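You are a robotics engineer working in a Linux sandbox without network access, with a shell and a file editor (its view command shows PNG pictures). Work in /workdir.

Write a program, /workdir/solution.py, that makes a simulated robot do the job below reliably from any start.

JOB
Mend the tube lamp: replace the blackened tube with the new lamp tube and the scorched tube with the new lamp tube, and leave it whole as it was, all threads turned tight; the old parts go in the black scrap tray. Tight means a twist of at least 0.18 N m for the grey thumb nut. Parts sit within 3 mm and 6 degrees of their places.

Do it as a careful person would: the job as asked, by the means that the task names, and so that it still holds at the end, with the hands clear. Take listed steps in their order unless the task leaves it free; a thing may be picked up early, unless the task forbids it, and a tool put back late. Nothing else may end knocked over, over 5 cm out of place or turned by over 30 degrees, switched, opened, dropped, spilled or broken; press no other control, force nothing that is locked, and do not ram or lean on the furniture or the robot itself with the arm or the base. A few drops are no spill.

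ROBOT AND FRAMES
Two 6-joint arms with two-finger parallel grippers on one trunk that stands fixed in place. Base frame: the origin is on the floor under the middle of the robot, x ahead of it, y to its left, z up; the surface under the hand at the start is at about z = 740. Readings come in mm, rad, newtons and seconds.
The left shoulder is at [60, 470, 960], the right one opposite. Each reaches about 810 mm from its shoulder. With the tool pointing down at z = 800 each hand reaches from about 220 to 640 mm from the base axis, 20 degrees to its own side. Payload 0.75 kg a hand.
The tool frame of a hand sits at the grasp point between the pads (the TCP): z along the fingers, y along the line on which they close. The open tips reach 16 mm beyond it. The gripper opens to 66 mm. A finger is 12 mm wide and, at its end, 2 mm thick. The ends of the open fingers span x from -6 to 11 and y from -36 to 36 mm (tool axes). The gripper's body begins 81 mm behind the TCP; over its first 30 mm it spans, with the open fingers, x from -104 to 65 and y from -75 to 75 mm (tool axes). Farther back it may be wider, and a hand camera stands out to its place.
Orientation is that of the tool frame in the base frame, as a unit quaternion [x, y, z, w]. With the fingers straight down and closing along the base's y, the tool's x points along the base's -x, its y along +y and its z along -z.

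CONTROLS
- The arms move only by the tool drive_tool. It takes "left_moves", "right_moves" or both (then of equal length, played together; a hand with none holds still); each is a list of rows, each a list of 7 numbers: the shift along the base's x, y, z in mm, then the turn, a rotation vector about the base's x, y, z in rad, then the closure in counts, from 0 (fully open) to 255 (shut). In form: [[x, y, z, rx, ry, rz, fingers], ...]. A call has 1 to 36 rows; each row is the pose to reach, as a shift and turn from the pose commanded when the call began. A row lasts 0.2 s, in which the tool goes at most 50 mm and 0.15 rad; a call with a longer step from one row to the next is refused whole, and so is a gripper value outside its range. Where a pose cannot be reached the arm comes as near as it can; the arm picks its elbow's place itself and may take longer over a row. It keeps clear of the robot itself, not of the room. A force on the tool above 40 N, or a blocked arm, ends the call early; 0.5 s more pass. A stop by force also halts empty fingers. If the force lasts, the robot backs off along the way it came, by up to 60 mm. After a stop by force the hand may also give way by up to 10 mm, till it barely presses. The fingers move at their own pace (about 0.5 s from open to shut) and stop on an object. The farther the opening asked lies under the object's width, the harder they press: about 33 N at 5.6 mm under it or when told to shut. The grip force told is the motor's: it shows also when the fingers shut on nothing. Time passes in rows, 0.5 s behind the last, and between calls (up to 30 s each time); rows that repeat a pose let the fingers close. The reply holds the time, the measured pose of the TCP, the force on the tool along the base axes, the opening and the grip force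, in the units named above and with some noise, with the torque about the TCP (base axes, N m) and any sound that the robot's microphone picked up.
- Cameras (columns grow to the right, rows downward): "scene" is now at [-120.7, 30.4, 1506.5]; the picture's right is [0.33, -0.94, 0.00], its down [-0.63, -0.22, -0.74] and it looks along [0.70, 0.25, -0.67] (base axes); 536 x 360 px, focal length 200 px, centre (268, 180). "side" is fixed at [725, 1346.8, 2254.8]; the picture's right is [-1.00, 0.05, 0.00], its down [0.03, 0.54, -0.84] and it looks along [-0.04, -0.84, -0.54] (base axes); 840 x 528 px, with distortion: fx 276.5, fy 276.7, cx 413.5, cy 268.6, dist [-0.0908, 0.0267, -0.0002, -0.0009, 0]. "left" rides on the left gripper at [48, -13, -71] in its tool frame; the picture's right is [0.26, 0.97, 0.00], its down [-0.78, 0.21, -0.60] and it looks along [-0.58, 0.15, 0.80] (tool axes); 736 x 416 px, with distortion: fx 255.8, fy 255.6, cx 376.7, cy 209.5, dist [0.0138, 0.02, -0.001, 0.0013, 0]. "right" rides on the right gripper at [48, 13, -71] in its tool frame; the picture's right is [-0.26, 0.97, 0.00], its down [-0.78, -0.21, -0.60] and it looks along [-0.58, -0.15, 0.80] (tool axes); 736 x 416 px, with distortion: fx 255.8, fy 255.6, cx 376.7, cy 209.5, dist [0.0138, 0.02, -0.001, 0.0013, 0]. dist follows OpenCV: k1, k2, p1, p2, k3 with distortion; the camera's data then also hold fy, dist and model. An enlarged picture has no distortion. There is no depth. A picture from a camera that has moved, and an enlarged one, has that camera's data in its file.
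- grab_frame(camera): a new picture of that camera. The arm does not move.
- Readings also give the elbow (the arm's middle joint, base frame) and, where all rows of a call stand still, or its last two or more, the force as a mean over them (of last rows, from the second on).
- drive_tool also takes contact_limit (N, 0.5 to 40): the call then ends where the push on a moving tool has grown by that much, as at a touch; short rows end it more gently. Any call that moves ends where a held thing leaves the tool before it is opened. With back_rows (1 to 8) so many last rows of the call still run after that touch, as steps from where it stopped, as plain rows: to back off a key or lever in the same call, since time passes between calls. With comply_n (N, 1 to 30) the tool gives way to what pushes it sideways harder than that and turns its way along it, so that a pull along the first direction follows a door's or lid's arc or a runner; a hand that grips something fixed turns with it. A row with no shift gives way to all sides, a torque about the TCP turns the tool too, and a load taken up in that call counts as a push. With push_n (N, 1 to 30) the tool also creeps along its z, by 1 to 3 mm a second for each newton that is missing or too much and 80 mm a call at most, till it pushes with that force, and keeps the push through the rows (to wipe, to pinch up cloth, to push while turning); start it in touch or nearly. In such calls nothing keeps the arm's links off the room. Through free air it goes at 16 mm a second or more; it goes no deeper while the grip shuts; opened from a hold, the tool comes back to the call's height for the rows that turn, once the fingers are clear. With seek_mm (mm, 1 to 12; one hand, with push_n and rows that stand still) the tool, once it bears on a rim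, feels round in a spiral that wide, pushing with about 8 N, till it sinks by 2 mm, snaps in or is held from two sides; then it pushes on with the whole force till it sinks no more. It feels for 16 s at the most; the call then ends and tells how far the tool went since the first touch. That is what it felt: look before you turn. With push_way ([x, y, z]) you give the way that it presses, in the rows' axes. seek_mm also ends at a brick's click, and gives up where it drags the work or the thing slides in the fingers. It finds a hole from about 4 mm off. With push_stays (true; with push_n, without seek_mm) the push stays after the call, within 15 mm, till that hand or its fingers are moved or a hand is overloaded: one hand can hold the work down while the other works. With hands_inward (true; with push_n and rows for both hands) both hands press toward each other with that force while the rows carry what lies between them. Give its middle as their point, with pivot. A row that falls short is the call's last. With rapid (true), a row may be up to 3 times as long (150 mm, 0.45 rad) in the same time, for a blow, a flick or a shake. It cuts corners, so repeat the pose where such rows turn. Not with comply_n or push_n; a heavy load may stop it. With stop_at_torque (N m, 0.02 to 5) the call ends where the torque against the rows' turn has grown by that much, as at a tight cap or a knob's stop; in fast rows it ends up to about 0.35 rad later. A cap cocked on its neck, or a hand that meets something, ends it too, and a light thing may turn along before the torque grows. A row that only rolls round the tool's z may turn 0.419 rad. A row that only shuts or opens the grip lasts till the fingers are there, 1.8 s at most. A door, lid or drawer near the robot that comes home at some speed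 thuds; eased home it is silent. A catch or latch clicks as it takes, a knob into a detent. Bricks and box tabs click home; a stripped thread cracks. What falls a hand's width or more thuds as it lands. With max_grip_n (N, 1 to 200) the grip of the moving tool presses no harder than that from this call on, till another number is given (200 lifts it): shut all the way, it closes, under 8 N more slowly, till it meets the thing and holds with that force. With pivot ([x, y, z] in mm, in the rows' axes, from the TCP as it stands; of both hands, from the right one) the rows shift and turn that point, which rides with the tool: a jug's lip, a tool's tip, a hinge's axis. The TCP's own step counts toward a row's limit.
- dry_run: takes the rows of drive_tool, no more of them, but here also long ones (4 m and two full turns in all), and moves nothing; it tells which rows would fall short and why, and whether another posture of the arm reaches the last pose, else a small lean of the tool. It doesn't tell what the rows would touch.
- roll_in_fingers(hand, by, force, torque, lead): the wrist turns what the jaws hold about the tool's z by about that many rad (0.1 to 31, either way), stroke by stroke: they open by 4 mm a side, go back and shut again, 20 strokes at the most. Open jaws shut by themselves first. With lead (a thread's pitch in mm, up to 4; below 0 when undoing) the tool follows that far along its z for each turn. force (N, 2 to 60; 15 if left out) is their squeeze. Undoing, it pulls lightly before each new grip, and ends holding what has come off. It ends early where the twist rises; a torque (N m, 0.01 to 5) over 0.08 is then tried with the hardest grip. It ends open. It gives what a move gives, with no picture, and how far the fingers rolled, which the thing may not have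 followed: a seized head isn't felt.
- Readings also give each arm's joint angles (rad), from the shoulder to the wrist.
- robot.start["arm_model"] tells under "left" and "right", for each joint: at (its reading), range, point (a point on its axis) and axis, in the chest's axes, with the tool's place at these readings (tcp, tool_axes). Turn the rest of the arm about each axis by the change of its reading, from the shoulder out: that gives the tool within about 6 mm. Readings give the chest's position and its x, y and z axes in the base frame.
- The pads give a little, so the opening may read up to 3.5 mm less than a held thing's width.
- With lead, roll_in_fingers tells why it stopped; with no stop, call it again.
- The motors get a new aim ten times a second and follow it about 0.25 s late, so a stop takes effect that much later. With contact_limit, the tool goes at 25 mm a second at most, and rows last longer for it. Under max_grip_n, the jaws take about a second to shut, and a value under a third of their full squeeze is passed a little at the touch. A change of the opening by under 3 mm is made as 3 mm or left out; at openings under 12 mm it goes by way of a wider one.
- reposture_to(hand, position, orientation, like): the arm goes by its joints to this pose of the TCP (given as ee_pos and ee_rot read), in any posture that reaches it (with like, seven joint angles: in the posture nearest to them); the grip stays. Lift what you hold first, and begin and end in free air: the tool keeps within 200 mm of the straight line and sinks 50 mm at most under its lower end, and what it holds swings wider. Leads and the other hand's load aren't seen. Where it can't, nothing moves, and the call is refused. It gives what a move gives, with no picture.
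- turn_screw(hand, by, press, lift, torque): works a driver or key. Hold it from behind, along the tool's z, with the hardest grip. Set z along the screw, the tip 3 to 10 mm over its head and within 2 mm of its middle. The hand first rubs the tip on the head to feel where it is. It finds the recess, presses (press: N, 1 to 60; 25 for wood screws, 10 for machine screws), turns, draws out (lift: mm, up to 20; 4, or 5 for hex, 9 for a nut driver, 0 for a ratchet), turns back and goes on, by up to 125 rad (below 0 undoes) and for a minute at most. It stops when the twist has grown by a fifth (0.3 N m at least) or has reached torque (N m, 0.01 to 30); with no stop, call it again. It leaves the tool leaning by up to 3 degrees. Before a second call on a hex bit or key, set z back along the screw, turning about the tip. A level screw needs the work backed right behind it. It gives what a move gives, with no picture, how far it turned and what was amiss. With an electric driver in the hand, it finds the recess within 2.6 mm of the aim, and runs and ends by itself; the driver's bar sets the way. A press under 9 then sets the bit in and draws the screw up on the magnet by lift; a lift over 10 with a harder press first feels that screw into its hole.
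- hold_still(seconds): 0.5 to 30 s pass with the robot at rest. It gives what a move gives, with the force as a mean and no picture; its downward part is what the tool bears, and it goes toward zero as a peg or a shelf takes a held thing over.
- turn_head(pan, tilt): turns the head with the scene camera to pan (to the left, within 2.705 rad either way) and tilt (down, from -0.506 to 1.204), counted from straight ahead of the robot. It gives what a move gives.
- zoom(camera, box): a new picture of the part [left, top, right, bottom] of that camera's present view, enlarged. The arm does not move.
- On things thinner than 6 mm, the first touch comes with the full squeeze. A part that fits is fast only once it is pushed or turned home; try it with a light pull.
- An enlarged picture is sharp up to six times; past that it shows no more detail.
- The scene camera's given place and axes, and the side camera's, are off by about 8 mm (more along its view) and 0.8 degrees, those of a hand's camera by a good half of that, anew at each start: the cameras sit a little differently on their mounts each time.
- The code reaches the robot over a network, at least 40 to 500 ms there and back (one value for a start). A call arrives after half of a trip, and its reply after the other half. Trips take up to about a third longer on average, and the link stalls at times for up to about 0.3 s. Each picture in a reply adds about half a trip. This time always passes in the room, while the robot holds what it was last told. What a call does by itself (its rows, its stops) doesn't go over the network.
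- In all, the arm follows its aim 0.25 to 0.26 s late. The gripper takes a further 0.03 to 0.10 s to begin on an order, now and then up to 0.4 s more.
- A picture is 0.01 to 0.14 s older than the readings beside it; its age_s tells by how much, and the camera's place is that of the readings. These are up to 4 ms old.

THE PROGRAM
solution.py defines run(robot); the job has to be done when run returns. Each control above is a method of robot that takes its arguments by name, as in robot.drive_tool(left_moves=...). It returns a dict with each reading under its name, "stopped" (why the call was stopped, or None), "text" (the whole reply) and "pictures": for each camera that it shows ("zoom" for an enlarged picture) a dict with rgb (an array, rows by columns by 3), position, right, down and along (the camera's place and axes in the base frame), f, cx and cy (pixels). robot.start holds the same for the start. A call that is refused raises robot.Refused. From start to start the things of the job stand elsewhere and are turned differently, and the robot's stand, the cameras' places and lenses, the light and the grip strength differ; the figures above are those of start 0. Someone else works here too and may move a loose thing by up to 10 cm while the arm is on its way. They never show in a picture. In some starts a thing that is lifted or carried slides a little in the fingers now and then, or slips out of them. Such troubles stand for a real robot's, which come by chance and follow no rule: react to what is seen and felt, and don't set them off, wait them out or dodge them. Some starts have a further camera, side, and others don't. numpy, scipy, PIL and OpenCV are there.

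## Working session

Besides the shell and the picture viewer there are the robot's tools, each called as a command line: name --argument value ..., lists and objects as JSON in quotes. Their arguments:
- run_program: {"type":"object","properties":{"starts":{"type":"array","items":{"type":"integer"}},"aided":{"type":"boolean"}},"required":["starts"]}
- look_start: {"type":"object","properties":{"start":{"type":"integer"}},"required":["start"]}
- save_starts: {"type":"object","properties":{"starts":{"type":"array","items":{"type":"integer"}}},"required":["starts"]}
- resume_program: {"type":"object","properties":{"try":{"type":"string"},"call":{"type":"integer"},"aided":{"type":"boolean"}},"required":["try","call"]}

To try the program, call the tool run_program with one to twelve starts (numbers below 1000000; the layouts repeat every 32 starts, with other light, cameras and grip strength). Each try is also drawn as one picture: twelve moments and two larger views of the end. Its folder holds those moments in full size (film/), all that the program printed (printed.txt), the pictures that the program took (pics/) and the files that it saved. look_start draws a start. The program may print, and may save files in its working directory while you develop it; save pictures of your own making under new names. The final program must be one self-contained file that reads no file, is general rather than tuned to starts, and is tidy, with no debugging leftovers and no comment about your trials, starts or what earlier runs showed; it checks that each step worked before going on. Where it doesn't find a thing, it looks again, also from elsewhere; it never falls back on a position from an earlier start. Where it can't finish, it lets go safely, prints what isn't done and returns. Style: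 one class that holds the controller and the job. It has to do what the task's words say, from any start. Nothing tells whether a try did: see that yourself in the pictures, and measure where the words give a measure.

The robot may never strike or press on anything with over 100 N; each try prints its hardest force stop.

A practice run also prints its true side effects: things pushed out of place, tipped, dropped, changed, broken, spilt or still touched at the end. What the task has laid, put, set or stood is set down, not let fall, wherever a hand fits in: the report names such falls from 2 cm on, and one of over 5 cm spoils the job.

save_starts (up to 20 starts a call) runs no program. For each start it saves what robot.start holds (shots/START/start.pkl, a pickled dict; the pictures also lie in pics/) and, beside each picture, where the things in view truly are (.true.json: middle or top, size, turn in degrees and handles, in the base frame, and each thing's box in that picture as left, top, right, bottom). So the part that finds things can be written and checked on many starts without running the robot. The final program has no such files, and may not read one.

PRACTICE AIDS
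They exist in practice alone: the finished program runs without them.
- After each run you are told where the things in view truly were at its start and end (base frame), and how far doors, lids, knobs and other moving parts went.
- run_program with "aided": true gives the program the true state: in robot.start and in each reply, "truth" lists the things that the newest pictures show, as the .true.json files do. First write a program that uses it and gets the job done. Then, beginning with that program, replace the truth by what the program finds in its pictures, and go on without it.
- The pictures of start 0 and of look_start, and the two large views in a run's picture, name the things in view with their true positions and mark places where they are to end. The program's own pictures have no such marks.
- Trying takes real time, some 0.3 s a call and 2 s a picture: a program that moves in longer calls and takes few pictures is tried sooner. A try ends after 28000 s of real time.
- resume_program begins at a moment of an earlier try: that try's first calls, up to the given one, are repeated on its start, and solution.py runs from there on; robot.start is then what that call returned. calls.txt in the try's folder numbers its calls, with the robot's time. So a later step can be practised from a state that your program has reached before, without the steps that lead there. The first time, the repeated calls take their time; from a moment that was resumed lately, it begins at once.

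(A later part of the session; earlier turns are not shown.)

```bash
cd /workdir && cat src/g_job.py dev/devlib.py dev/all.py rep.py
```

```text
    # ---- the lamp as a whole

    def drag_lamp(self, goal):
        """Slide the closed lamp over the table by its handle."""
        lamp = self.lamp
        arm, grip = self.choose_grip(self.hood, resting(lamp), goal)
        self.close_in(arm, lamp, grip, 40)
        self.hood.pose = lamp.pose
        self.grasp(arm, self.hood)
        target = shift(z=lamp.pose[2, 3] - goal[2, 3]) @ goal @ grip
        way = unit((target[:3, 3] - self.tool(arm)[:3, 3]) * [1, 1, 0])
        extra = np.zeros(6)
        for _ in range(5):
            self.move(arm, shift(*extra[:3]) @ target @ rotation(-extra[5] * Z), speed=35, spin=0.15, free=False, force=3 * way + 3 * Z)
            rest = difference(target, self.tool(arm)) * [1, 1, 0, 0, 0, 1]
            self.show(arm, "dragged", target)  #D
            if norm(rest[:3]) < 5 and abs(rest[5]) < 0.03:
                break
            extra += 0.7 * rest
        lamp.pose = self.tool(arm) @ arm.held
        self.let_go(arm, 26)
        self.move(arm, shift(z=60) @ self.tool(arm), speed=60)
        if not self.fix(arm, lamp, 40, (10, 10, 2.5, 0.5, 0.5, 6)):
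            self.find(arm, lamp)
        self.park(arm)

    def arrange_bench(self):
        """Bring the lamp to where the arms can work on it, if it isn't there."""
        self.hood = make_thing("hood", hood_model(), HOOD_BOX, self.lamp.pose, width=17.5, squeeze=200,
                               slip=(5, 0.7, 3, 1.5, 3, 1), grips=[pinch([0, 0, 119], h, lean) for h in (0, 180) for lean in LEANS])
        self.home = self.lamp.pose
        for stay in (50, 150, 250, 1e4):
            plan = self.plan_bench(stay)
            print("plan", None if plan.lamp is None else difference(plan.lamp, resting(self.lamp)), plan.hood[:2, 3], plan.gap, plan.spare)  #D
            if plan.lamp is None:
                break
            self.attempt(self.drag_lamp, plan.lamp)
        self.hood_place = plan.hood

    def put_lamp_home(self):
        for _ in range(3):
            off = difference(self.home @ shift(y=33), resting(self.lamp) @ shift(y=33))
            if norm(off[:2]) < 20 and abs(off[5]) < 0.14:
                break
            self.attempt(self.drag_lamp, self.home)

    def hold_lamp(self, socket, force=20):
        """Press the lamp onto the table with the right hand, so that it stays while a tube is pulled or pushed."""
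        arm, spot = self.right, HOLDER_SPOTS[socket // 2]
        margins = np.minimum(self.holder_margins(self.lamp.pose, spot), 0.1)
        grip = inverse(self.lamp.pose) @ facing(arm, self.lamp.pose @ shift(*spot)) @ pinch([0, 0, 0], 0, HOLDER_LEANS[margins.argmax()])
        grip = shift(*spot - apply(grip, [9.6, 0, 16])) @ grip
        self.hover(arm, self.lamp, shift(z=55) @ grip, 44)
        self.grip(arm, 0, 200)
        self.move(arm, shift(z=8) @ self.lamp.pose @ grip, speed=50)
        self.settle(arm, shift(z=8) @ self.lamp.pose @ grip, 1.2, 2)
        self.move(arm, shift(z=-3) @ self.lamp.pose @ grip, speed=20, free=False)
        self.move(arm, self.tool(arm), free=False, force=-force * Z)
        self.show(arm, "holding", self.lamp.pose @ shift(*spot))  #D
        if self.tool(arm)[2, 3] < (self.lamp.pose @ grip)[2, 3] - 9:
            raise InterruptedError("the right hand slid off the lamp")

    def release_lamp(self):
        self.move(self.right, self.tool(self.right), free=False)
        self.move(self.right, shift(z=50) @ self.tool(self.right), speed=60)

    # ---- nuts

    def stud(self, arm, side):
        return facing(arm, self.lamp.pose @ shift(side * STUD_X, 0, FLANGE))

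    def plan_strokes(self, side, arm=None):
        """The arm that works on a stud, and the headings between which its wrist can turn there."""
        arm = arm or self.arms[int((np.minimum(self.nut_margins(self.lamp.pose, side), 0.2) + [0.01, 0]).argmax())]
        headings = np.arange(-178, 179, 2.0)
        rolls = solve(arm, np.array([self.stud(arm, side) @ turn(Z, h) @ NUT_GRIP for h in headings]))[:, 5] - arm.offsets[5]
        free = headings[abs(rolls) < JOINT_HIGH[5] - 0.04]
        return Record(arm=arm, side=side, first=free[0], last=free[-1], span=(free[-1] - free[0]) / 360, grip=NUT_GRIP)

    def on_stud(self, plan, heading, height):
        return self.stud(plan.arm, plan.side) @ shift(z=height) @ turn(Z, heading) @ plan.grip

    def stroke(self, plan, start, end, height, rise=0.0):
        """Joint angles that carry the fingers round the stud."""
        count = int(abs(end - start) / 22) + 3
        shares = np.cumsum(np.minimum(np.minimum(np.arange(1, count + 1), np.arange(count, 0, -1)), 2.5))
        return [solve(plan.arm, self.on_stud(plan, start + s * (end - start), height + s * rise)) - plan.arm.offsets
                for s in shares / shares[-1]]

    def nut_comes_off(self, plan, heading, height):
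        """Pull on the nut; if it holds, the lamp's side comes up with it."""
        arm = plan.arm
        self.move(arm, self.on_stud(plan, heading, height + 8), speed=30, free=False)
        view = self.look(arm)
        fit = locate(view, self.lamp.shape, resting(self.lamp), (4, 4, 5, 1.5, 2, 1.5), 15)
        gap = (view.tool @ inverse(plan.grip))[2, 3] - apply(fit.pose, [plan.side * STUD_X, 0, FLANGE])[2] - height
        short = self.on_stud(plan, heading, height + 8)[2, 3] - view.tool[2, 3]
        self.show(arm, f"pulled: gap {gap:.1f} short {short:.1f} share {fit.share:.2f} {fit.support:.0f} {fit.spread[2]:.1f}", self.stud(arm, plan.side))  #D
        return short < 2

    def undo_nut(self, nut):
        """Turn a nut off its stud; it ends in the fingers."""
        plan = self.plan_strokes(nut.side)
        arm, lamp = plan.arm, self.lamp
        self.close_in(arm, lamp, inverse(lamp.pose) @ self.on_stud(plan, 0, nut.height + 1), 44)
        self.play(arm, self.stroke(plan, 0, plan.first, nut.height + 1), rapid=True)
        while nut.height < 11:
            self.fix(arm, lamp, 12, (2, 2, 1, 0.3, 0.3, 1))
            self.settle(arm, self.on_stud(plan, plan.first, nut.height), 1.2)
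            self.play(arm, 0.0, self.stroke(plan, plan.first, plan.last, nut.height, plan.span), rapid=True, max_grip_n=25)
            self.show(arm, f"undone {nut.height + plan.span:.2f}", self.stud(arm, nut.side))  #D
            if abs(self.width(arm) - nut.width) > 3.5:
                raise InterruptedError("the fingers missed the nut")
            nut.height += plan.span
            if nut.height > 4 and self.nut_comes_off(plan, plan.last, nut.height):
                arm.thing, arm.held, nut.mounted = nut, inverse(NUT_GRIP), False
                self.move(arm, self.on_stud(plan, plan.last, 30), speed=40)
                return self.play(arm, self.stroke(plan, plan.last, 0, 30), rapid=True)
            self.play(arm, self.on_stud(plan, plan.last, nut.height), 44.0,
                      self.stroke(plan, plan.last, plan.first, nut.height), rapid=True)
        raise RuntimeError("a nut doesn't come off")

    def take_nut(self, nut, arm):
        if not self.holder_of(nut):
            self.pick(arm, nut, inverse(nut.pose) @ facing(arm, nut.pose) @ NUT_GRIP)
        arm.held = shift(*arm.held[:3, 3]) @ turn(Y, 180)

    def remove_nut(self, nut):
        if nut.mounted:
            self.undo_nut(nut)
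        arm = self.holder_of(nut) or self.plan_strokes(nut.side).arm
        self.take_nut(nut, arm)
        self.put_down(arm, self.nut_place(arm))
        self.loose.append(nut)
        self.park(arm)

    def start_nut(self, nut):
        """Set a nut on its stud and turn it until it holds."""
        plan = self.plan_strokes(nut.side, self.holder_of(nut))
        arm, lamp = plan.arm, self.lamp
        self.take_nut(nut, arm)
        self.hover(arm, lamp, inverse(lamp.pose) @ self.on_stud(plan, 0, 45))
        for nudge in NUDGES:
            self.move(arm, self.on_stud(plan, 0, 18), speed=50)
            self.fix_held(arm)
            self.fix(arm, lamp, 12, (3, 3, 2, 0.4, 0.4, 1))
            plan.grip = shift(*-(NUT_GRIP @ arm.held)[:3, 3]) @ NUT_GRIP
            self.play(arm, self.stroke(plan, 0, plan.last, 17), rapid=True)
            self.settle(arm, shift(*nudge) @ self.on_stud(plan, plan.last, 14), 0.6)
            self.show(arm, "over stud", self.on_stud(plan, plan.last, 0))  #D
            self.look(arm)  #D
            self.move(arm, shift(*nudge) @ self.on_stud(plan, plan.last, 4), speed=12, free=False)
            self.show(arm, "on stud", self.on_stud(plan, plan.last, 0))  #D
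            self.look(arm)  #D
            if self.tool(arm)[2, 3] < self.on_stud(plan, plan.last, 9)[2, 3]:
                self.play(arm, self.stroke(plan, plan.last, plan.first, 4, -plan.span), rapid=True)
                self.show(arm, "started", self.on_stud(plan, plan.first, 0))  #D
                if not self.nut_comes_off(plan, plan.first, 5.5):
                    self.move(arm, self.on_stud(plan, plan.first, 5.5), speed=30, free=False)
                    self.let_go(arm, 20)
                    nut.mounted, nut.height = True, 5.5
                    self.loose = [thing for thing in self.loose if thing is not nut]
                    return
            self.move(arm, shift(z=12) @ self.tool(arm), speed=30)
        raise InterruptedError("the nut doesn't take the thread")

    def twist(self, arm):
        """The torque, in N m, with which the hand turns a thing clockwise."""
        return self.reading[arm.name + "_torque"][2]

    def tighten_nut(self, nut):
        plan = self.plan_strokes(nut.side)
        arm, lamp = plan.arm, self.lamp
        self.close_in(arm, lamp, inverse(lamp.pose) @ self.on_stud(plan, 0, nut.height + 1), 44)
        heading = 0
        for _ in range(12):
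            self.play(arm, 44.0, self.stroke(plan, heading, plan.last, nut.height + 1), rapid=True)
            self.fix(arm, lamp, 12, (2, 2, 1, 0.3, 0.3, 1))
            self.settle(arm, self.on_stud(plan, plan.last, nut.height), 1.2)
            self.grip(arm, 0, 12)
            if abs(self.width(arm) - nut.width) > 3.5:
                raise InterruptedError("the fingers missed the nut")
            self.play(arm, self.stroke(plan, plan.last, plan.first, nut.height, -min(plan.span, nut.height)), rapid=True)
            self.show(arm, f"done up {nut.height - plan.span:.2f}", self.stud(arm, nut.side))  #D
            nut.height, heading = max(nut.height - plan.span, 0), plan.first
            if self.twist(arm) > 0.13:
                break
        self.play(arm, 44.0, self.stroke(plan, heading, 20, 1), rapid=True)
        self.fix(arm, lamp, 12, (2, 2, 1, 0.3, 0.3, 1))
        self.settle(arm, self.on_stud(plan, 20, 0), 1.0)
        self.grip(arm, 0, 200)
        for heading in np.arange(19, -60, -1.0):
            self.move(arm, self.on_stud(plan, heading, 0), free=False)
            self.show(arm, f"tighten {heading} roll {np.degrees(self.joints(arm)[5]):.1f}", self.stud(arm, nut.side))  #D
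            if self.twist(arm) > 0.33:
                break
        else:
            raise InterruptedError("the nut doesn't get tight")
        self.let_go(arm, 20)
        self.move(arm, shift(z=45) @ self.tool(arm), speed=60)
        self.park(arm)

    def refit_nut(self, nut):
        if not nut.mounted:
            self.start_nut(nut)
        self.tighten_nut(nut)

    # ---- hood and reflector

    def remove_plate(self, plate, place, shape_without):
        arm = self.holder_of(plate)
        if not arm:
            arm, grip = self.choose_grip(plate, self.lamp.pose if plate.mounted else plate.pose, place)
            if plate.mounted:
                self.close_in(arm, self.lamp, grip, plate.width + 22)
                plate.pose = self.lamp.pose
                self.grasp(arm, plate)
                plate.mounted, self.lamp.shape = False, shape_without
                self.move(arm, shift(z=24) @ self.tool(arm), shift(z=60) @ self.tool(arm), speed=25, free=False)
                self.fix_held(arm)
            else:
                self.pick(arm, plate, grip)
        self.put_down(arm, place)
        self.loose.append(plate)
        self.park(arm)

    def refit_plate(self, plate, lead_in, shape_with):
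        """lead_in: the places, from the seat, by way of which the plate goes down."""
        lamp, arm = self.lamp, self.holder_of(plate)
        if not arm:
            arm, grip = self.choose_grip(plate, plate.pose, lamp.pose)
            self.hover(arm, lamp, shift(z=45) @ grip, plate.width + 22)
            self.pick(arm, plate, grip)
        self.travel(arm, lamp.pose @ shift(*lead_in[0]) @ inverse(arm.held))
        for nudge in NUDGES:
            self.fix_held(arm)
            self.fix(arm, lamp, 10, (2, 2, 0.5, 0.2, 0.2, 0.7))
            seat = shift(*lamp.pose[:3, :3] @ nudge) @ levelled(lamp.pose @ shift(z=FLANGE)) @ shift(z=-FLANGE)
            for step in lead_in[1:]:
                self.move(arm, seat @ shift(*step) @ inverse(arm.held), speed=25, free=False)
                self.settle(arm, seat @ shift(*step) @ inverse(arm.held), 0.8, 2)
                self.show(arm, f"lead {step} {(inverse(seat) @ self.tool(arm) @ arm.held @ shift(z=FLANGE))[:3, 3] - FLANGE * Z}", seat)  #D
            self.move(arm, seat @ shift(z=-3) @ inverse(arm.held), speed=12, free=False)
            self.show(arm, f"seat {(inverse(seat) @ self.tool(arm) @ arm.held @ shift(z=FLANGE))[:3, 3] - FLANGE * Z}", seat)  #D
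            if self.tool(arm)[2, 3] < (seat @ inverse(arm.held))[2, 3] + 2:
                break
            self.move(arm, seat @ shift(*lead_in[1]) @ inverse(arm.held), speed=25)
        else:
            raise InterruptedError(f"the {plate.name} doesn't go down")
        self.let_go(arm)
        self.move(arm, shift(z=60) @ self.tool(arm), speed=60)
        view = self.look(arm)
        frame, part = (locate(view, shape, resting(lamp), (4, 4, 3, 1, 1.5, 1.5), 12) for shape in (shape_with, plate.shape))
        print("   sits", difference(part.pose @ shift(z=90), frame.pose @ shift(z=90)), frame.share, part.share)  #D
        plate.mounted, lamp.shape = True, shape_with
        self.loose = [thing for thing in self.loose if thing is not plate]
        self.park(arm)

    # ---- tubes

    def make_tube(self, name, pose):
        return make_thing(name, tube_model(), TUBE_BOX, pose, width=30.8, squeeze=200, slip=(0.7, 4, 4, 4, 1, 1), mounted=False)

    def spent_sockets(self):
        """The sockets of the blackened and of the scorched tube, told by the colour of the glass near the base."""
        arm, lamp, colours = self.left, self.lamp, {}
        for x in (-40, 40, 0):
            self.hover(arm, lamp, pinch([x, 30, 170], 90, 15), OPEN)
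            view = self.look(arm)
            for k, socket in enumerate(SOCKETS):
                points = [[s * 7.2, y, 4] for s in SIDES for y in range(-53, -29, 3)]
                colours.setdefault(k, []).extend(sample(view, apply(lamp.pose @ socket, points)))
            if min(map(len, colours.values())) > 10:
                shades = np.array([np.percentile(colours[k], 35, axis=0) for k in range(4)])
                order = np.argsort(shades.mean(1))
                print("shades", shades.ravel())  #D
                if shades[order[1]].mean() < 0.8 * shades[order[2]].mean():
                    return sorted(order[:2], key=lambda k: tint(shades[k]).sum())
        raise RuntimeError("the spent tubes can't be told from the sound ones")

    def tube_offset(self, socket):
        """Where the tube in the left hand is from its seat, after a fresh look at both."""
        arm = self.left
        self.fix_held(arm)
        self.fix(arm, self.lamp, 15, (4, 4, 2, 0.5, 0.5, 1.5))
        return (inverse(self.lamp.pose @ SOCKETS[socket]) @ self.tool(arm) @ arm.held)[:3, 3]

    def at_socket(self, socket, *offset):
        return self.lamp.pose @ SOCKETS[socket] @ shift(*offset) @ inverse(self.left.held)

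    def pull_tube(self, tube, socket):
        arm, lamp = self.left, self.lamp
        self.hold_lamp(socket)
        if not arm.thing:
            self.close_in(arm, lamp, SOCKETS[socket] @ BASE_GRIP, 44)
            tube.pose = lamp.pose @ SOCKETS[socket]
            self.grasp(arm, tube)
        self.filled.discard(socket)
        lamp.shape = open_lamp(self.filled)
        self.move(arm, shift(*-18 * lamp.pose[:3, 1]) @ self.tool(arm), speed=10, free=False)
        offset = self.tube_offset(socket)
        self.show(arm, f"pulled {offset}", lamp.pose)  #D
        if offset[1] > -13:
            raise InterruptedError(f"the {tube.name} is still in its socket")
        tube.mounted = False
        self.settle(arm, self.at_socket(socket, 0, -18, 0), 1.5)
        self.move(arm, self.at_socket(socket, 0, -18, 30), self.at_socket(socket, 0, -18, 70), speed=40)
        self.release_lamp()

    def hand_over(self, tube):
        """The right hand takes the tube by its glass, from the side away from the left hand."""
        giver, taker = self.left, self.right
        self.travel(taker, HANDOVER @ GLASS_GRIP @ shift(z=-150))
        self.grip(taker, 56)
        self.travel(giver, HANDOVER @ inverse(giver.held))
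        self.fix_held(giver)
        tube.pose = self.tool(giver) @ giver.held
        for back, reach in ((90, 70), (35, 25)):
            self.move(taker, tube.pose @ GLASS_GRIP @ shift(z=-back), speed=60)
            view = self.look(taker)
            fit = locate(view, tube.shape, tube.pose, np.array((10, 10, 10, 3, 3, 3)) * back / 90, reach)
            self.debug("offered", view, tube.shape, fit, tube.pose)  #D
            if fit.share < 0.5:
                raise InterruptedError(f"the right hand doesn't see the {tube.name}")
            tube.pose = fit.pose
        self.move(taker, tube.pose @ GLASS_GRIP, speed=30)
        self.settle(taker, tube.pose @ GLASS_GRIP, 1.2, 2)
        self.show(taker, "at glass", tube.pose @ GLASS_GRIP)  #D
        if abs(self.grip(taker, 0, 15) - 25.5) > 3.5:
            raise InterruptedError(f"the right hand missed the {tube.name}")
        taker.thing, taker.held, giver.thing, tube.width = tube, inverse(self.tool(taker)) @ tube.pose, None, self.width(taker)
        self.grip(giver, 50)
        self.move(giver, self.tool(giver) @ shift(z=-70), speed=60)
        self.park(giver)

    def discard_tube(self, tube, socket, lane):
        if tube.mounted:
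            self.pull_tube(tube, socket)
        if not self.holder_of(tube):
            self.pick(self.left, tube, BASE_GRIP)
        if self.left.thing:
            self.hand_over(tube)
        arm = self.right
        self.fix_held(arm)
        lies = [shift(24 * lane, 0, 14) @ turn(Z, yaw) @ shift(y=63) @ turn(Y, 180) for yaw in (0, 180)]
        lie = max(lies, key=lambda lie: self.margin(arm, self.scrap.pose @ lie @ inverse(arm.held)))
        for height in (150, 70):
            self.hover(arm, self.scrap, shift(z=height) @ lie @ inverse(arm.held))
        self.put_down(arm, self.scrap.pose @ lie, 9)
        self.park(arm)

    def push_tube_home(self, socket):
        arm = self.left
        for force in (6, 10, 14, 18, 22):
            self.move(arm, self.at_socket(socket, 0, 0, 0), speed=15, free=False, force=force * self.lamp.pose[:3, 1])
            self.show(arm, f"push {force}", self.at_socket(socket, 0, 0, 0) @ arm.held @ inverse(shift(*(inverse(arm.held))[:3, 3])) )  #D
            print("      at", (inverse(self.lamp.pose @ SOCKETS[socket]) @ self.tool(arm) @ arm.held)[:3, 3], self.reading["text"][-120:].replace("\n", " ") if "ound" in self.reading["text"] else "")  #D
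            if force > 6 and (inverse(self.lamp.pose @ SOCKETS[socket]) @ self.tool(arm) @ arm.held)[1, 3] > -2:
                self.move(arm, self.tool(arm), free=False)
                offset = self.tube_offset(socket)
                print("      seen at", offset)  #D
                if offset[1] > -1.7:
                    return
        raise InterruptedError("the new tube doesn't go home")

    def fit_tube(self, tube, socket):
        arm, lamp = self.left, self.lamp
        if not arm.thing:
            self.pick(arm, tube, BASE_GRIP)
            self.move(arm, within_reach(arm, shift(z=100) @ self.tool(arm)))
        self.hold_lamp(socket)
        self.hover(arm, lamp, SOCKETS[socket] @ shift(0, -18, 70) @ inverse(arm.held))
        self.move(arm, self.at_socket(socket, 0, -18, 32), speed=50)
        self.tube_offset(socket)
        self.settle(arm, self.at_socket(socket, 0, -18, 30), 1.2, 2)
        for x, z, _ in NUDGES:
            self.move(arm, self.at_socket(socket, x, -18, z), speed=25)
            self.tube_offset(socket)
            self.settle(arm, self.at_socket(socket, x, -16, z), 0.6)
            self.move(arm, self.at_socket(socket, x, -8, z), speed=10, free=False)
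            offset = self.tube_offset(socket)
            self.show(arm, f"entered {offset}", lamp.pose)  #D
            if offset[1] > -10.8:
                break
        else:
            raise InterruptedError("the new tube doesn't enter its socket")
        self.push_tube_home(socket)
        self.let_go(arm, 13)
        tube.mounted = True
        self.loose = [thing for thing in self.loose if thing is not tube]
        self.filled.add(socket)
        lamp.shape = open_lamp(self.filled)
        self.move(arm, shift(z=60) @ self.tool(arm), speed=50)
        self.release_lamp()

    # ---- the job

    def holder_of(self, thing):
        return next((arm for arm in self.arms if arm.thing is thing), None)

    def attempt(self, step, *arguments):
        """Do a step; after a mishap, take the empty hands away and try again."""
        for _ in range(4):
            try:
                return step(*arguments)
            except InterruptedError as mishap:
                print("Trying again:", mishap)
                raise  #D
                for arm in self.arms:
                    if not arm.thing:
                        self.let_go(arm)
                        self.park(arm)
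        raise RuntimeError("it failed four times")

    def open_up(self):
        self.nuts = [make_thing("nut", nut_model(), NUT_BOX, self.lamp.pose, width=24.4, squeeze=25, slip=(2, 1, 2, 1, 1, 0.1),
                                side=side, height=0.0, mounted=True) for side in SIDES]
        self.reflector = make_thing("reflector", reflector_model(), REFLECTOR_BOX, self.lamp.pose, width=7.2, squeeze=200,
                                    slip=(5, 0.7, 3, 1.5, 3, 1), grips=[shift(z=-30) @ grip for grip in self.hood.grips], mounted=True)
        self.hood.mounted = True
        self.filled = set(range(4))
        for nut in self.nuts:
            self.attempt(self.remove_nut, nut)
        self.checkpoint("nuts")  #D
        self.attempt(self.remove_plate, self.hood, self.hood_place, open_lamp(reflector=True))
        self.attempt(self.remove_plate, self.reflector, resting(self.hood) @ shift(z=51), open_lamp(self.filled))

    def change_tubes(self):
        spares = [self.make_tube("new tube", self.stock.pose @ slot) for slot in SLOTS]
        self.loose += spares
        sockets = self.attempt(self.spent_sockets)
        for name, socket, spare, lane in zip(("blackened tube", "scorched tube"), sockets, spares, SIDES):
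            old = self.make_tube(name, self.lamp.pose @ SOCKETS[socket])
            old.mounted = True
            self.attempt(self.discard_tube, old, socket, lane)
            self.attempt(self.fit_tube, spare, socket)
        for arm in self.arms:
            self.park(arm)

    def close_up(self):
        self.attempt(self.refit_plate, self.reflector, [(0, 5, 50), (0, 5, 12), (0, 0, 8)], open_lamp(reflector=True))
        self.attempt(self.refit_plate, self.hood, [(0, -2, 45), (0, -2, 25), (0, -2, 16), (0, 0, 15)], closed_lamp())
        self.checkpoint("hood")  #D
        for nut in self.nuts:
            self.attempt(self.refit_nut, nut)

# ---- dev only
import pickle, time, sys, contextlib, traceback, base64, zlib
np.set_printoptions(precision=1, suppress=True, linewidth=190)
def draw(view, items, sc=1):
    im = cv2.resize(cv2.cvtColor(view.picture['rgb'], cv2.COLOR_RGB2BGR), None, fx=sc, fy=sc, interpolation=cv2.INTER_CUBIC)
    for shape, pose in items:
        s = project(view, shape, pose)
        if not len(s.index): continue
        find_edges(view, s, 3); miss = abs(s.found - (s.spots * s.normal).sum(1)[:, None]); good = ((miss < 1.3) & (s.belief > 0)).any(1)
        for p, g, c in zip(s.spots, good, s.clear):
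            if c: cv2.circle(im, tuple(np.int32(((p + .5) * sc - .5) * 16)), 13, (0, 170, 0) if g else (0, 0, 255), -1, cv2.LINE_AA, 4)
    return im
class Dev(Mender):
    def __init__(s, robot):
        s.truth = robot.start.get('truth'); s.ncall = 0; s.log = []; s.moves = []
        class Tap:
            start = robot.start
            Refused = robot.Refused
            def __getattr__(t, name):
                def f(**k):
                    s.ncall += 1
                    r = getattr(robot, name)(**k)
                    if r.get('truth'): s.truth = r['truth']
                    extra = [l for l in r['text'].split('\n') if not l.startswith(('time_s', 'left_', 'right_', 'chest', 'head pan', 'picture')) and l.strip()]
                    if extra and name != 'grab_frame': print(f'    <{s.ncall}>', ' '.join(extra)[:200])
                    return r
                return f
        super().__init__(Tap())
    def look(s, arm, masked=True):
        v = super().look(arm, masked)
        v.n = s.ncall
        p = {k: x for k, x in v.picture.items() if k != 'rgb'}
        s.log.append(dict(n=s.ncall, arm=arm.name, q=v.q, offsets=arm.offsets.copy(), camera=arm.camera.copy(), width=v.width, picture=p, held=arm.held if arm.thing else None, lamp=s.lamp and s.lamp.pose, items=[]))
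        return v
    def note(s, arm, goal, free):
        r = s.reading
        s.moves.append(dict(n=s.ncall, arm=arm.name, q=s.joints(arm), goal=goal, cmd=arm.command.copy(), way=arm.way.copy(), free=free, F=r[arm.name + '_wrist_force'], T=r[arm.name + '_torque']))
    def debug(s, tag, view, shape, fit, before):
        d = inverse(before @ shift(*shape.centre)) @ fit.pose @ shift(*shape.centre)
        print(f'  [{view.n}] {view.arm.name[0]} {tag} share {fit.share:.2f} sup {fit.support:.0f} sc {fit.score:.0f} moved', d[:3, 3], np.degrees(rotvec(d)))
        for e in s.log:
            if e['n'] == view.n: e['items'].append((tag, inverse(view.pose) @ fit.pose))
        cv2.imwrite(f'd{view.n:04d}_{tag.replace(" ", "_")}.jpg', draw(view, [(shape, fit.pose)]))
    def show(s, arm, tag='', frame=np.eye(4)):
        r = s.reading; T = inverse(frame) @ s.tool(arm); h = arm.name
        print(f"[{s.ncall}] {h[0]} {tag} t={r['time_s']:.0f} p={T[:3,3]} F={np.array(r[h+'_wrist_force'])} Tz={r[h+'_torque'][2]} w={r[h+'_gripper_width']} f={r[h+'_finger_force']}")
    def checkpoint(s, name):
        st = {k: v for k, v in s.__dict__.items() if k not in ('robot', 'reading', 'views', 'moves', 'log', 'truth')}
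        pickle.dump(st, open(f'state_{name}.pkl', 'wb')); print('CHECKPOINT', name, s.ncall, s.reading['time_s'])
    def restore(s):
        s.__dict__.update(pickle.loads(zlib.decompress(base64.b64decode(STATE))))
    def dump(s):
        pickle.dump(dict(views=s.log, moves=s.moves), open('log.pkl', 'wb'))
def develop(robot, *steps):
    with open('out.txt', 'w', buffering=1) as out, contextlib.redirect_stdout(out):
        m = Dev(robot)
        try:
            if 'STATE' in globals(): m.restore()
            for step in steps:
                step(m) if callable(step) else (getattr(m, step)(), m.checkpoint(step))
            print('ALL DONE')
        except Exception: traceback.print_exc(file=out)
        finally: m.dump()
def run(robot):
    develop(robot, lambda m: m.survey(), 'map_table', 'arrange_bench', 'open_up', 'change_tubes', 'close_up', 'put_lamp_home')
def rep(f,a,b,n=1):
    s=open(f).read(); assert s.count(a)>=1,('missing',a[:60]); assert n==0 or s.count(a)==n,('count',s.count(a),a[:60]); open(f,'w').write(s.replace(a,b))
def meth(f,name,new):
    """replace def name (method or function) by new text"""
    import re
    s=open(f).read(); m=re.search(r'^( *)def '+name+r'\(',s,re.M); assert m,name
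    ind=len(m.group(1)); e=re.search(r'\n+(?= {0,%d}\S)|\Z'%ind,s[m.end():]); 
    open(f,'w').write(s[:m.start()]+new.strip('\n')+s[m.end()+e.start():]+('' if e.group(0) else '\n'))
```

run_program --starts '[6,7,18,28]'

```text
start 6: the program ran to its end; ended at 673 s after 313 calls; force stops 1, the hardest at 40 N; side effects: tube lamp is still touched; picture: runs/028_start6/film.png
truly, at the start (base frame, mm): tube lamp middle [410.0, 55.0, 799.0], turned -92.0 degrees; lamp hood middle [378.0, 56.0, 851.0], turned -92.0 degrees; lamp tube middle [425.0, 581.0, 762.0], turned -95.0 degrees; lamp tube middle [419.0, 523.0, 762.0], turned -95.0 degrees; grey thumb nut middle [381.0, 178.0, 855.0], turned -92.0 degrees; grey thumb nut middle [374.0, -66.0, 855.0], turned -92.0 degrees; black scrap tray top [454.0, -285.0, 744.0], turned -119.0 degrees; black scrap tray middle [454.0, -285.0, 755.0], turned -119.0 degrees; tube lamp leaflet middle [788.0, 173.0, 873.0], turned -80.0 degrees
truly, at the end (base frame, mm): tube lamp middle [408.0, 51.0, 799.0], turned -90.0 degrees; lamp reflector middle [377.0, 309.0, 784.0], turned -180.0 degrees; lamp hood middle [374.0, 311.0, 763.0], turned 180.0 degrees; lamp tube middle [396.0, 126.0, 806.0], turned -90.0 degrees; lamp tube middle [396.0, 76.0, 806.0], turned -90.0 degrees; lamp tube middle [419.0, 523.0, 762.0], turned -95.0 degrees; lamp tube middle [397.0, -24.0, 806.0], turned -90.0 degrees; grey thumb nut middle [584.0, 459.0, 747.0], turned -68.0 degrees; grey thumb nut middle [305.0, -211.0, 747.0], turned -118.0 degrees; blackened tube middle [467.0, -265.0, 753.0], turned 60.0 degrees; scorched tube middle [396.0, 26.0, 806.0], turned -90.0 degrees; black scrap tray top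 [454.0, -285.0, 744.0], turned -119.0 degrees; black scrap tray middle [454.0, -285.0, 755.0], turned -119.0 degrees; tube lamp leaflet middle [788.0, 173.0, 873.0], turned -80.0 degrees

start 7: the program ran to its end; ended at 821 s after 324 calls; force stops 1, the hardest at 40 N; side effects: tube lamp is still touched; picture: runs/028_start7/film.png
truly, at the start (base frame, mm): tube lamp middle [462.0, -77.0, 799.0], turned -89.0 degrees; lamp hood middle [429.0, -78.0, 851.0], turned -89.0 degrees; lamp tube middle [468.0, 530.0, 762.0], turned -107.0 degrees; lamp tube middle [451.0, 474.0, 762.0], turned -107.0 degrees; grey thumb nut middle [427.0, 44.0, 855.0], turned -89.0 degrees; grey thumb nut middle [432.0, -200.0, 855.0], turned -89.0 degrees; black scrap tray top [524.0, -326.0, 744.0], turned -76.0 degrees; black scrap tray middle [524.0, -326.0, 755.0], turned -76.0 degrees
truly, at the end (base frame, mm): tube lamp middle [378.0, 43.0, 799.0], turned -91.0 degrees; lamp reflector middle [349.0, 297.0, 784.0], turned 179.0 degrees; lamp hood middle [347.0, 299.0, 763.0], turned 179.0 degrees; lamp tube middle [366.0, 118.0, 803.0], turned -90.0 degrees; lamp tube middle [367.0, 68.0, 806.0], turned -91.0 degrees; lamp tube middle [451.0, 474.0, 762.0], turned -107.0 degrees; lamp tube middle [366.0, -32.0, 806.0], turned -91.0 degrees; grey thumb nut middle [550.0, 298.0, 747.0], turned -91.0 degrees; grey thumb nut middle [347.0, -219.0, 747.0], turned -108.0 degrees; blackened tube middle [516.0, -305.0, 753.0], turned 104.0 degrees; scorched tube middle [367.0, 18.0, 806.0], turned -91.0 degrees; black scrap tray top [525.0, -326.0, 744.0], turned -76.0 degrees; black scrap tray middle [525.0, -326.0, 755.0], turned -76.0 degrees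; tube lamp leaflet middle [786.0, 27.0, 873.0], turned -107.0 degrees
truly, parts that move: pink mailer left inner wall turns from 90 (shut) to 0 (open) degrees: 0 at the start, 0 to 0 on the way, 0 at the end

start 18: the program ran to its end; ended at 511 s after 222 calls; force stops 1, the hardest at 40 N; side effects: none; picture: runs/028_start18/film.png
truly, at the start (base frame, mm): tube lamp middle [439.0, 211.0, 799.0], turned -106.0 degrees; lamp hood middle [407.0, 220.0, 851.0], turned -106.0 degrees; lamp tube middle [458.0, 531.0, 762.0], turned -94.0 degrees; lamp tube middle [454.0, 473.0, 762.0], turned -94.0 degrees; grey thumb nut middle [441.0, 338.0, 855.0], turned -106.0 degrees; grey thumb nut middle [374.0, 103.0, 855.0], turned -106.0 degrees; black scrap tray top [393.0, -259.0, 744.0], turned -107.0 degrees; black scrap tray middle [393.0, -259.0, 755.0], turned -107.0 degrees; blue tube tray middle [459.0, 502.0, 752.0], turned -94.0 degrees; tube lamp leaflet middle [733.0, 184.0, 873.0], turned -91.0 degrees
truly, at the end (base frame, mm): tube lamp middle [437.0, 212.0, 799.0], turned -106.0 degrees; lamp reflector middle [384.0, -48.0, 784.0], turned -11.0 degrees; lamp hood middle [383.0, -47.0, 763.0], turned -11.0 degrees; lamp tube middle [458.0, 531.0, 762.0], turned -94.0 degrees; lamp tube middle [433.0, 239.0, 806.0], turned -106.0 degrees; lamp tube middle [454.0, 473.0, 762.0], turned -94.0 degrees; lamp tube middle [405.0, 143.0, 806.0], turned -106.0 degrees; grey thumb nut middle [449.0, 627.0, 747.0], turned -78.0 degrees; grey thumb nut middle [321.0, 619.0, 747.0], turned -40.0 degrees; blackened tube middle [446.0, 287.0, 806.0], turned -106.0 degrees; scorched tube middle [419.0, 191.0, 806.0], turned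 -106.0 degrees; black scrap tray top [393.0, -259.0, 744.0], turned -107.0 degrees; tube lamp leaflet middle [733.0, 184.0, 873.0], turned -91.0 degrees; blue tube tray middle [459.0, 502.0, 752.0], turned -94.0 degrees; black scrap tray middle [393.0, -259.0, 755.0], turned -107.0 degrees

start 28: the program ran to its end; ended at 579 s after 232 calls; force stops 1, the hardest at 40 N; side effects: none; picture: runs/028_start28/film.png
truly, at the start (base frame, mm): tube lamp middle [458.0, 104.0, 799.0], turned -36.0 degrees; lamp hood middle [438.0, 77.0, 851.0], turned -36.0 degrees; lamp tube middle [458.0, 473.0, 762.0], turned -93.0 degrees; lamp tube middle [454.0, 415.0, 762.0], turned -93.0 degrees; grey thumb nut middle [339.0, 149.0, 855.0], turned -36.0 degrees; grey thumb nut middle [537.0, 6.0, 855.0], turned -36.0 degrees; black scrap tray top [500.0, -356.0, 744.0], turned -89.0 degrees; black scrap tray middle [500.0, -356.0, 755.0], turned -89.0 degrees
truly, at the end (base frame, mm): tube lamp middle [420.0, 178.0, 799.0], turned -38.0 degrees; lamp reflector middle [375.0, -88.0, 784.0], turned -31.0 degrees; lamp hood middle [373.0, -87.0, 763.0], turned -31.0 degrees; lamp tube middle [458.0, 473.0, 762.0], turned -93.0 degrees; lamp tube middle [394.0, 184.0, 806.0], turned -38.0 degrees; lamp tube middle [454.0, 415.0, 762.0], turned -93.0 degrees; lamp tube middle [472.0, 122.0, 806.0], turned -38.0 degrees; grey thumb nut middle [357.0, 577.0, 747.0], turned 21.0 degrees; grey thumb nut middle [505.0, 573.0, 747.0], turned 10.0 degrees; blackened tube middle [355.0, 215.0, 806.0], turned -38.0 degrees; scorched tube middle [433.0, 153.0, 806.0], turned -38.0 degrees; black scrap tray top [500.0, -356.0, 744.0], turned -89.0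 degrees; tube lamp leaflet middle [793.0, 71.0, 873.0], turned -91.0 degrees; blue tube tray middle [460.0, 444.0, 752.0], turned -93.0 degrees
truly, parts that move: pink mailer left inner wall turns from 90 (shut) to 0 (open) degrees: 0 at the start, 0 to 0 on the way, 0 at the end
```

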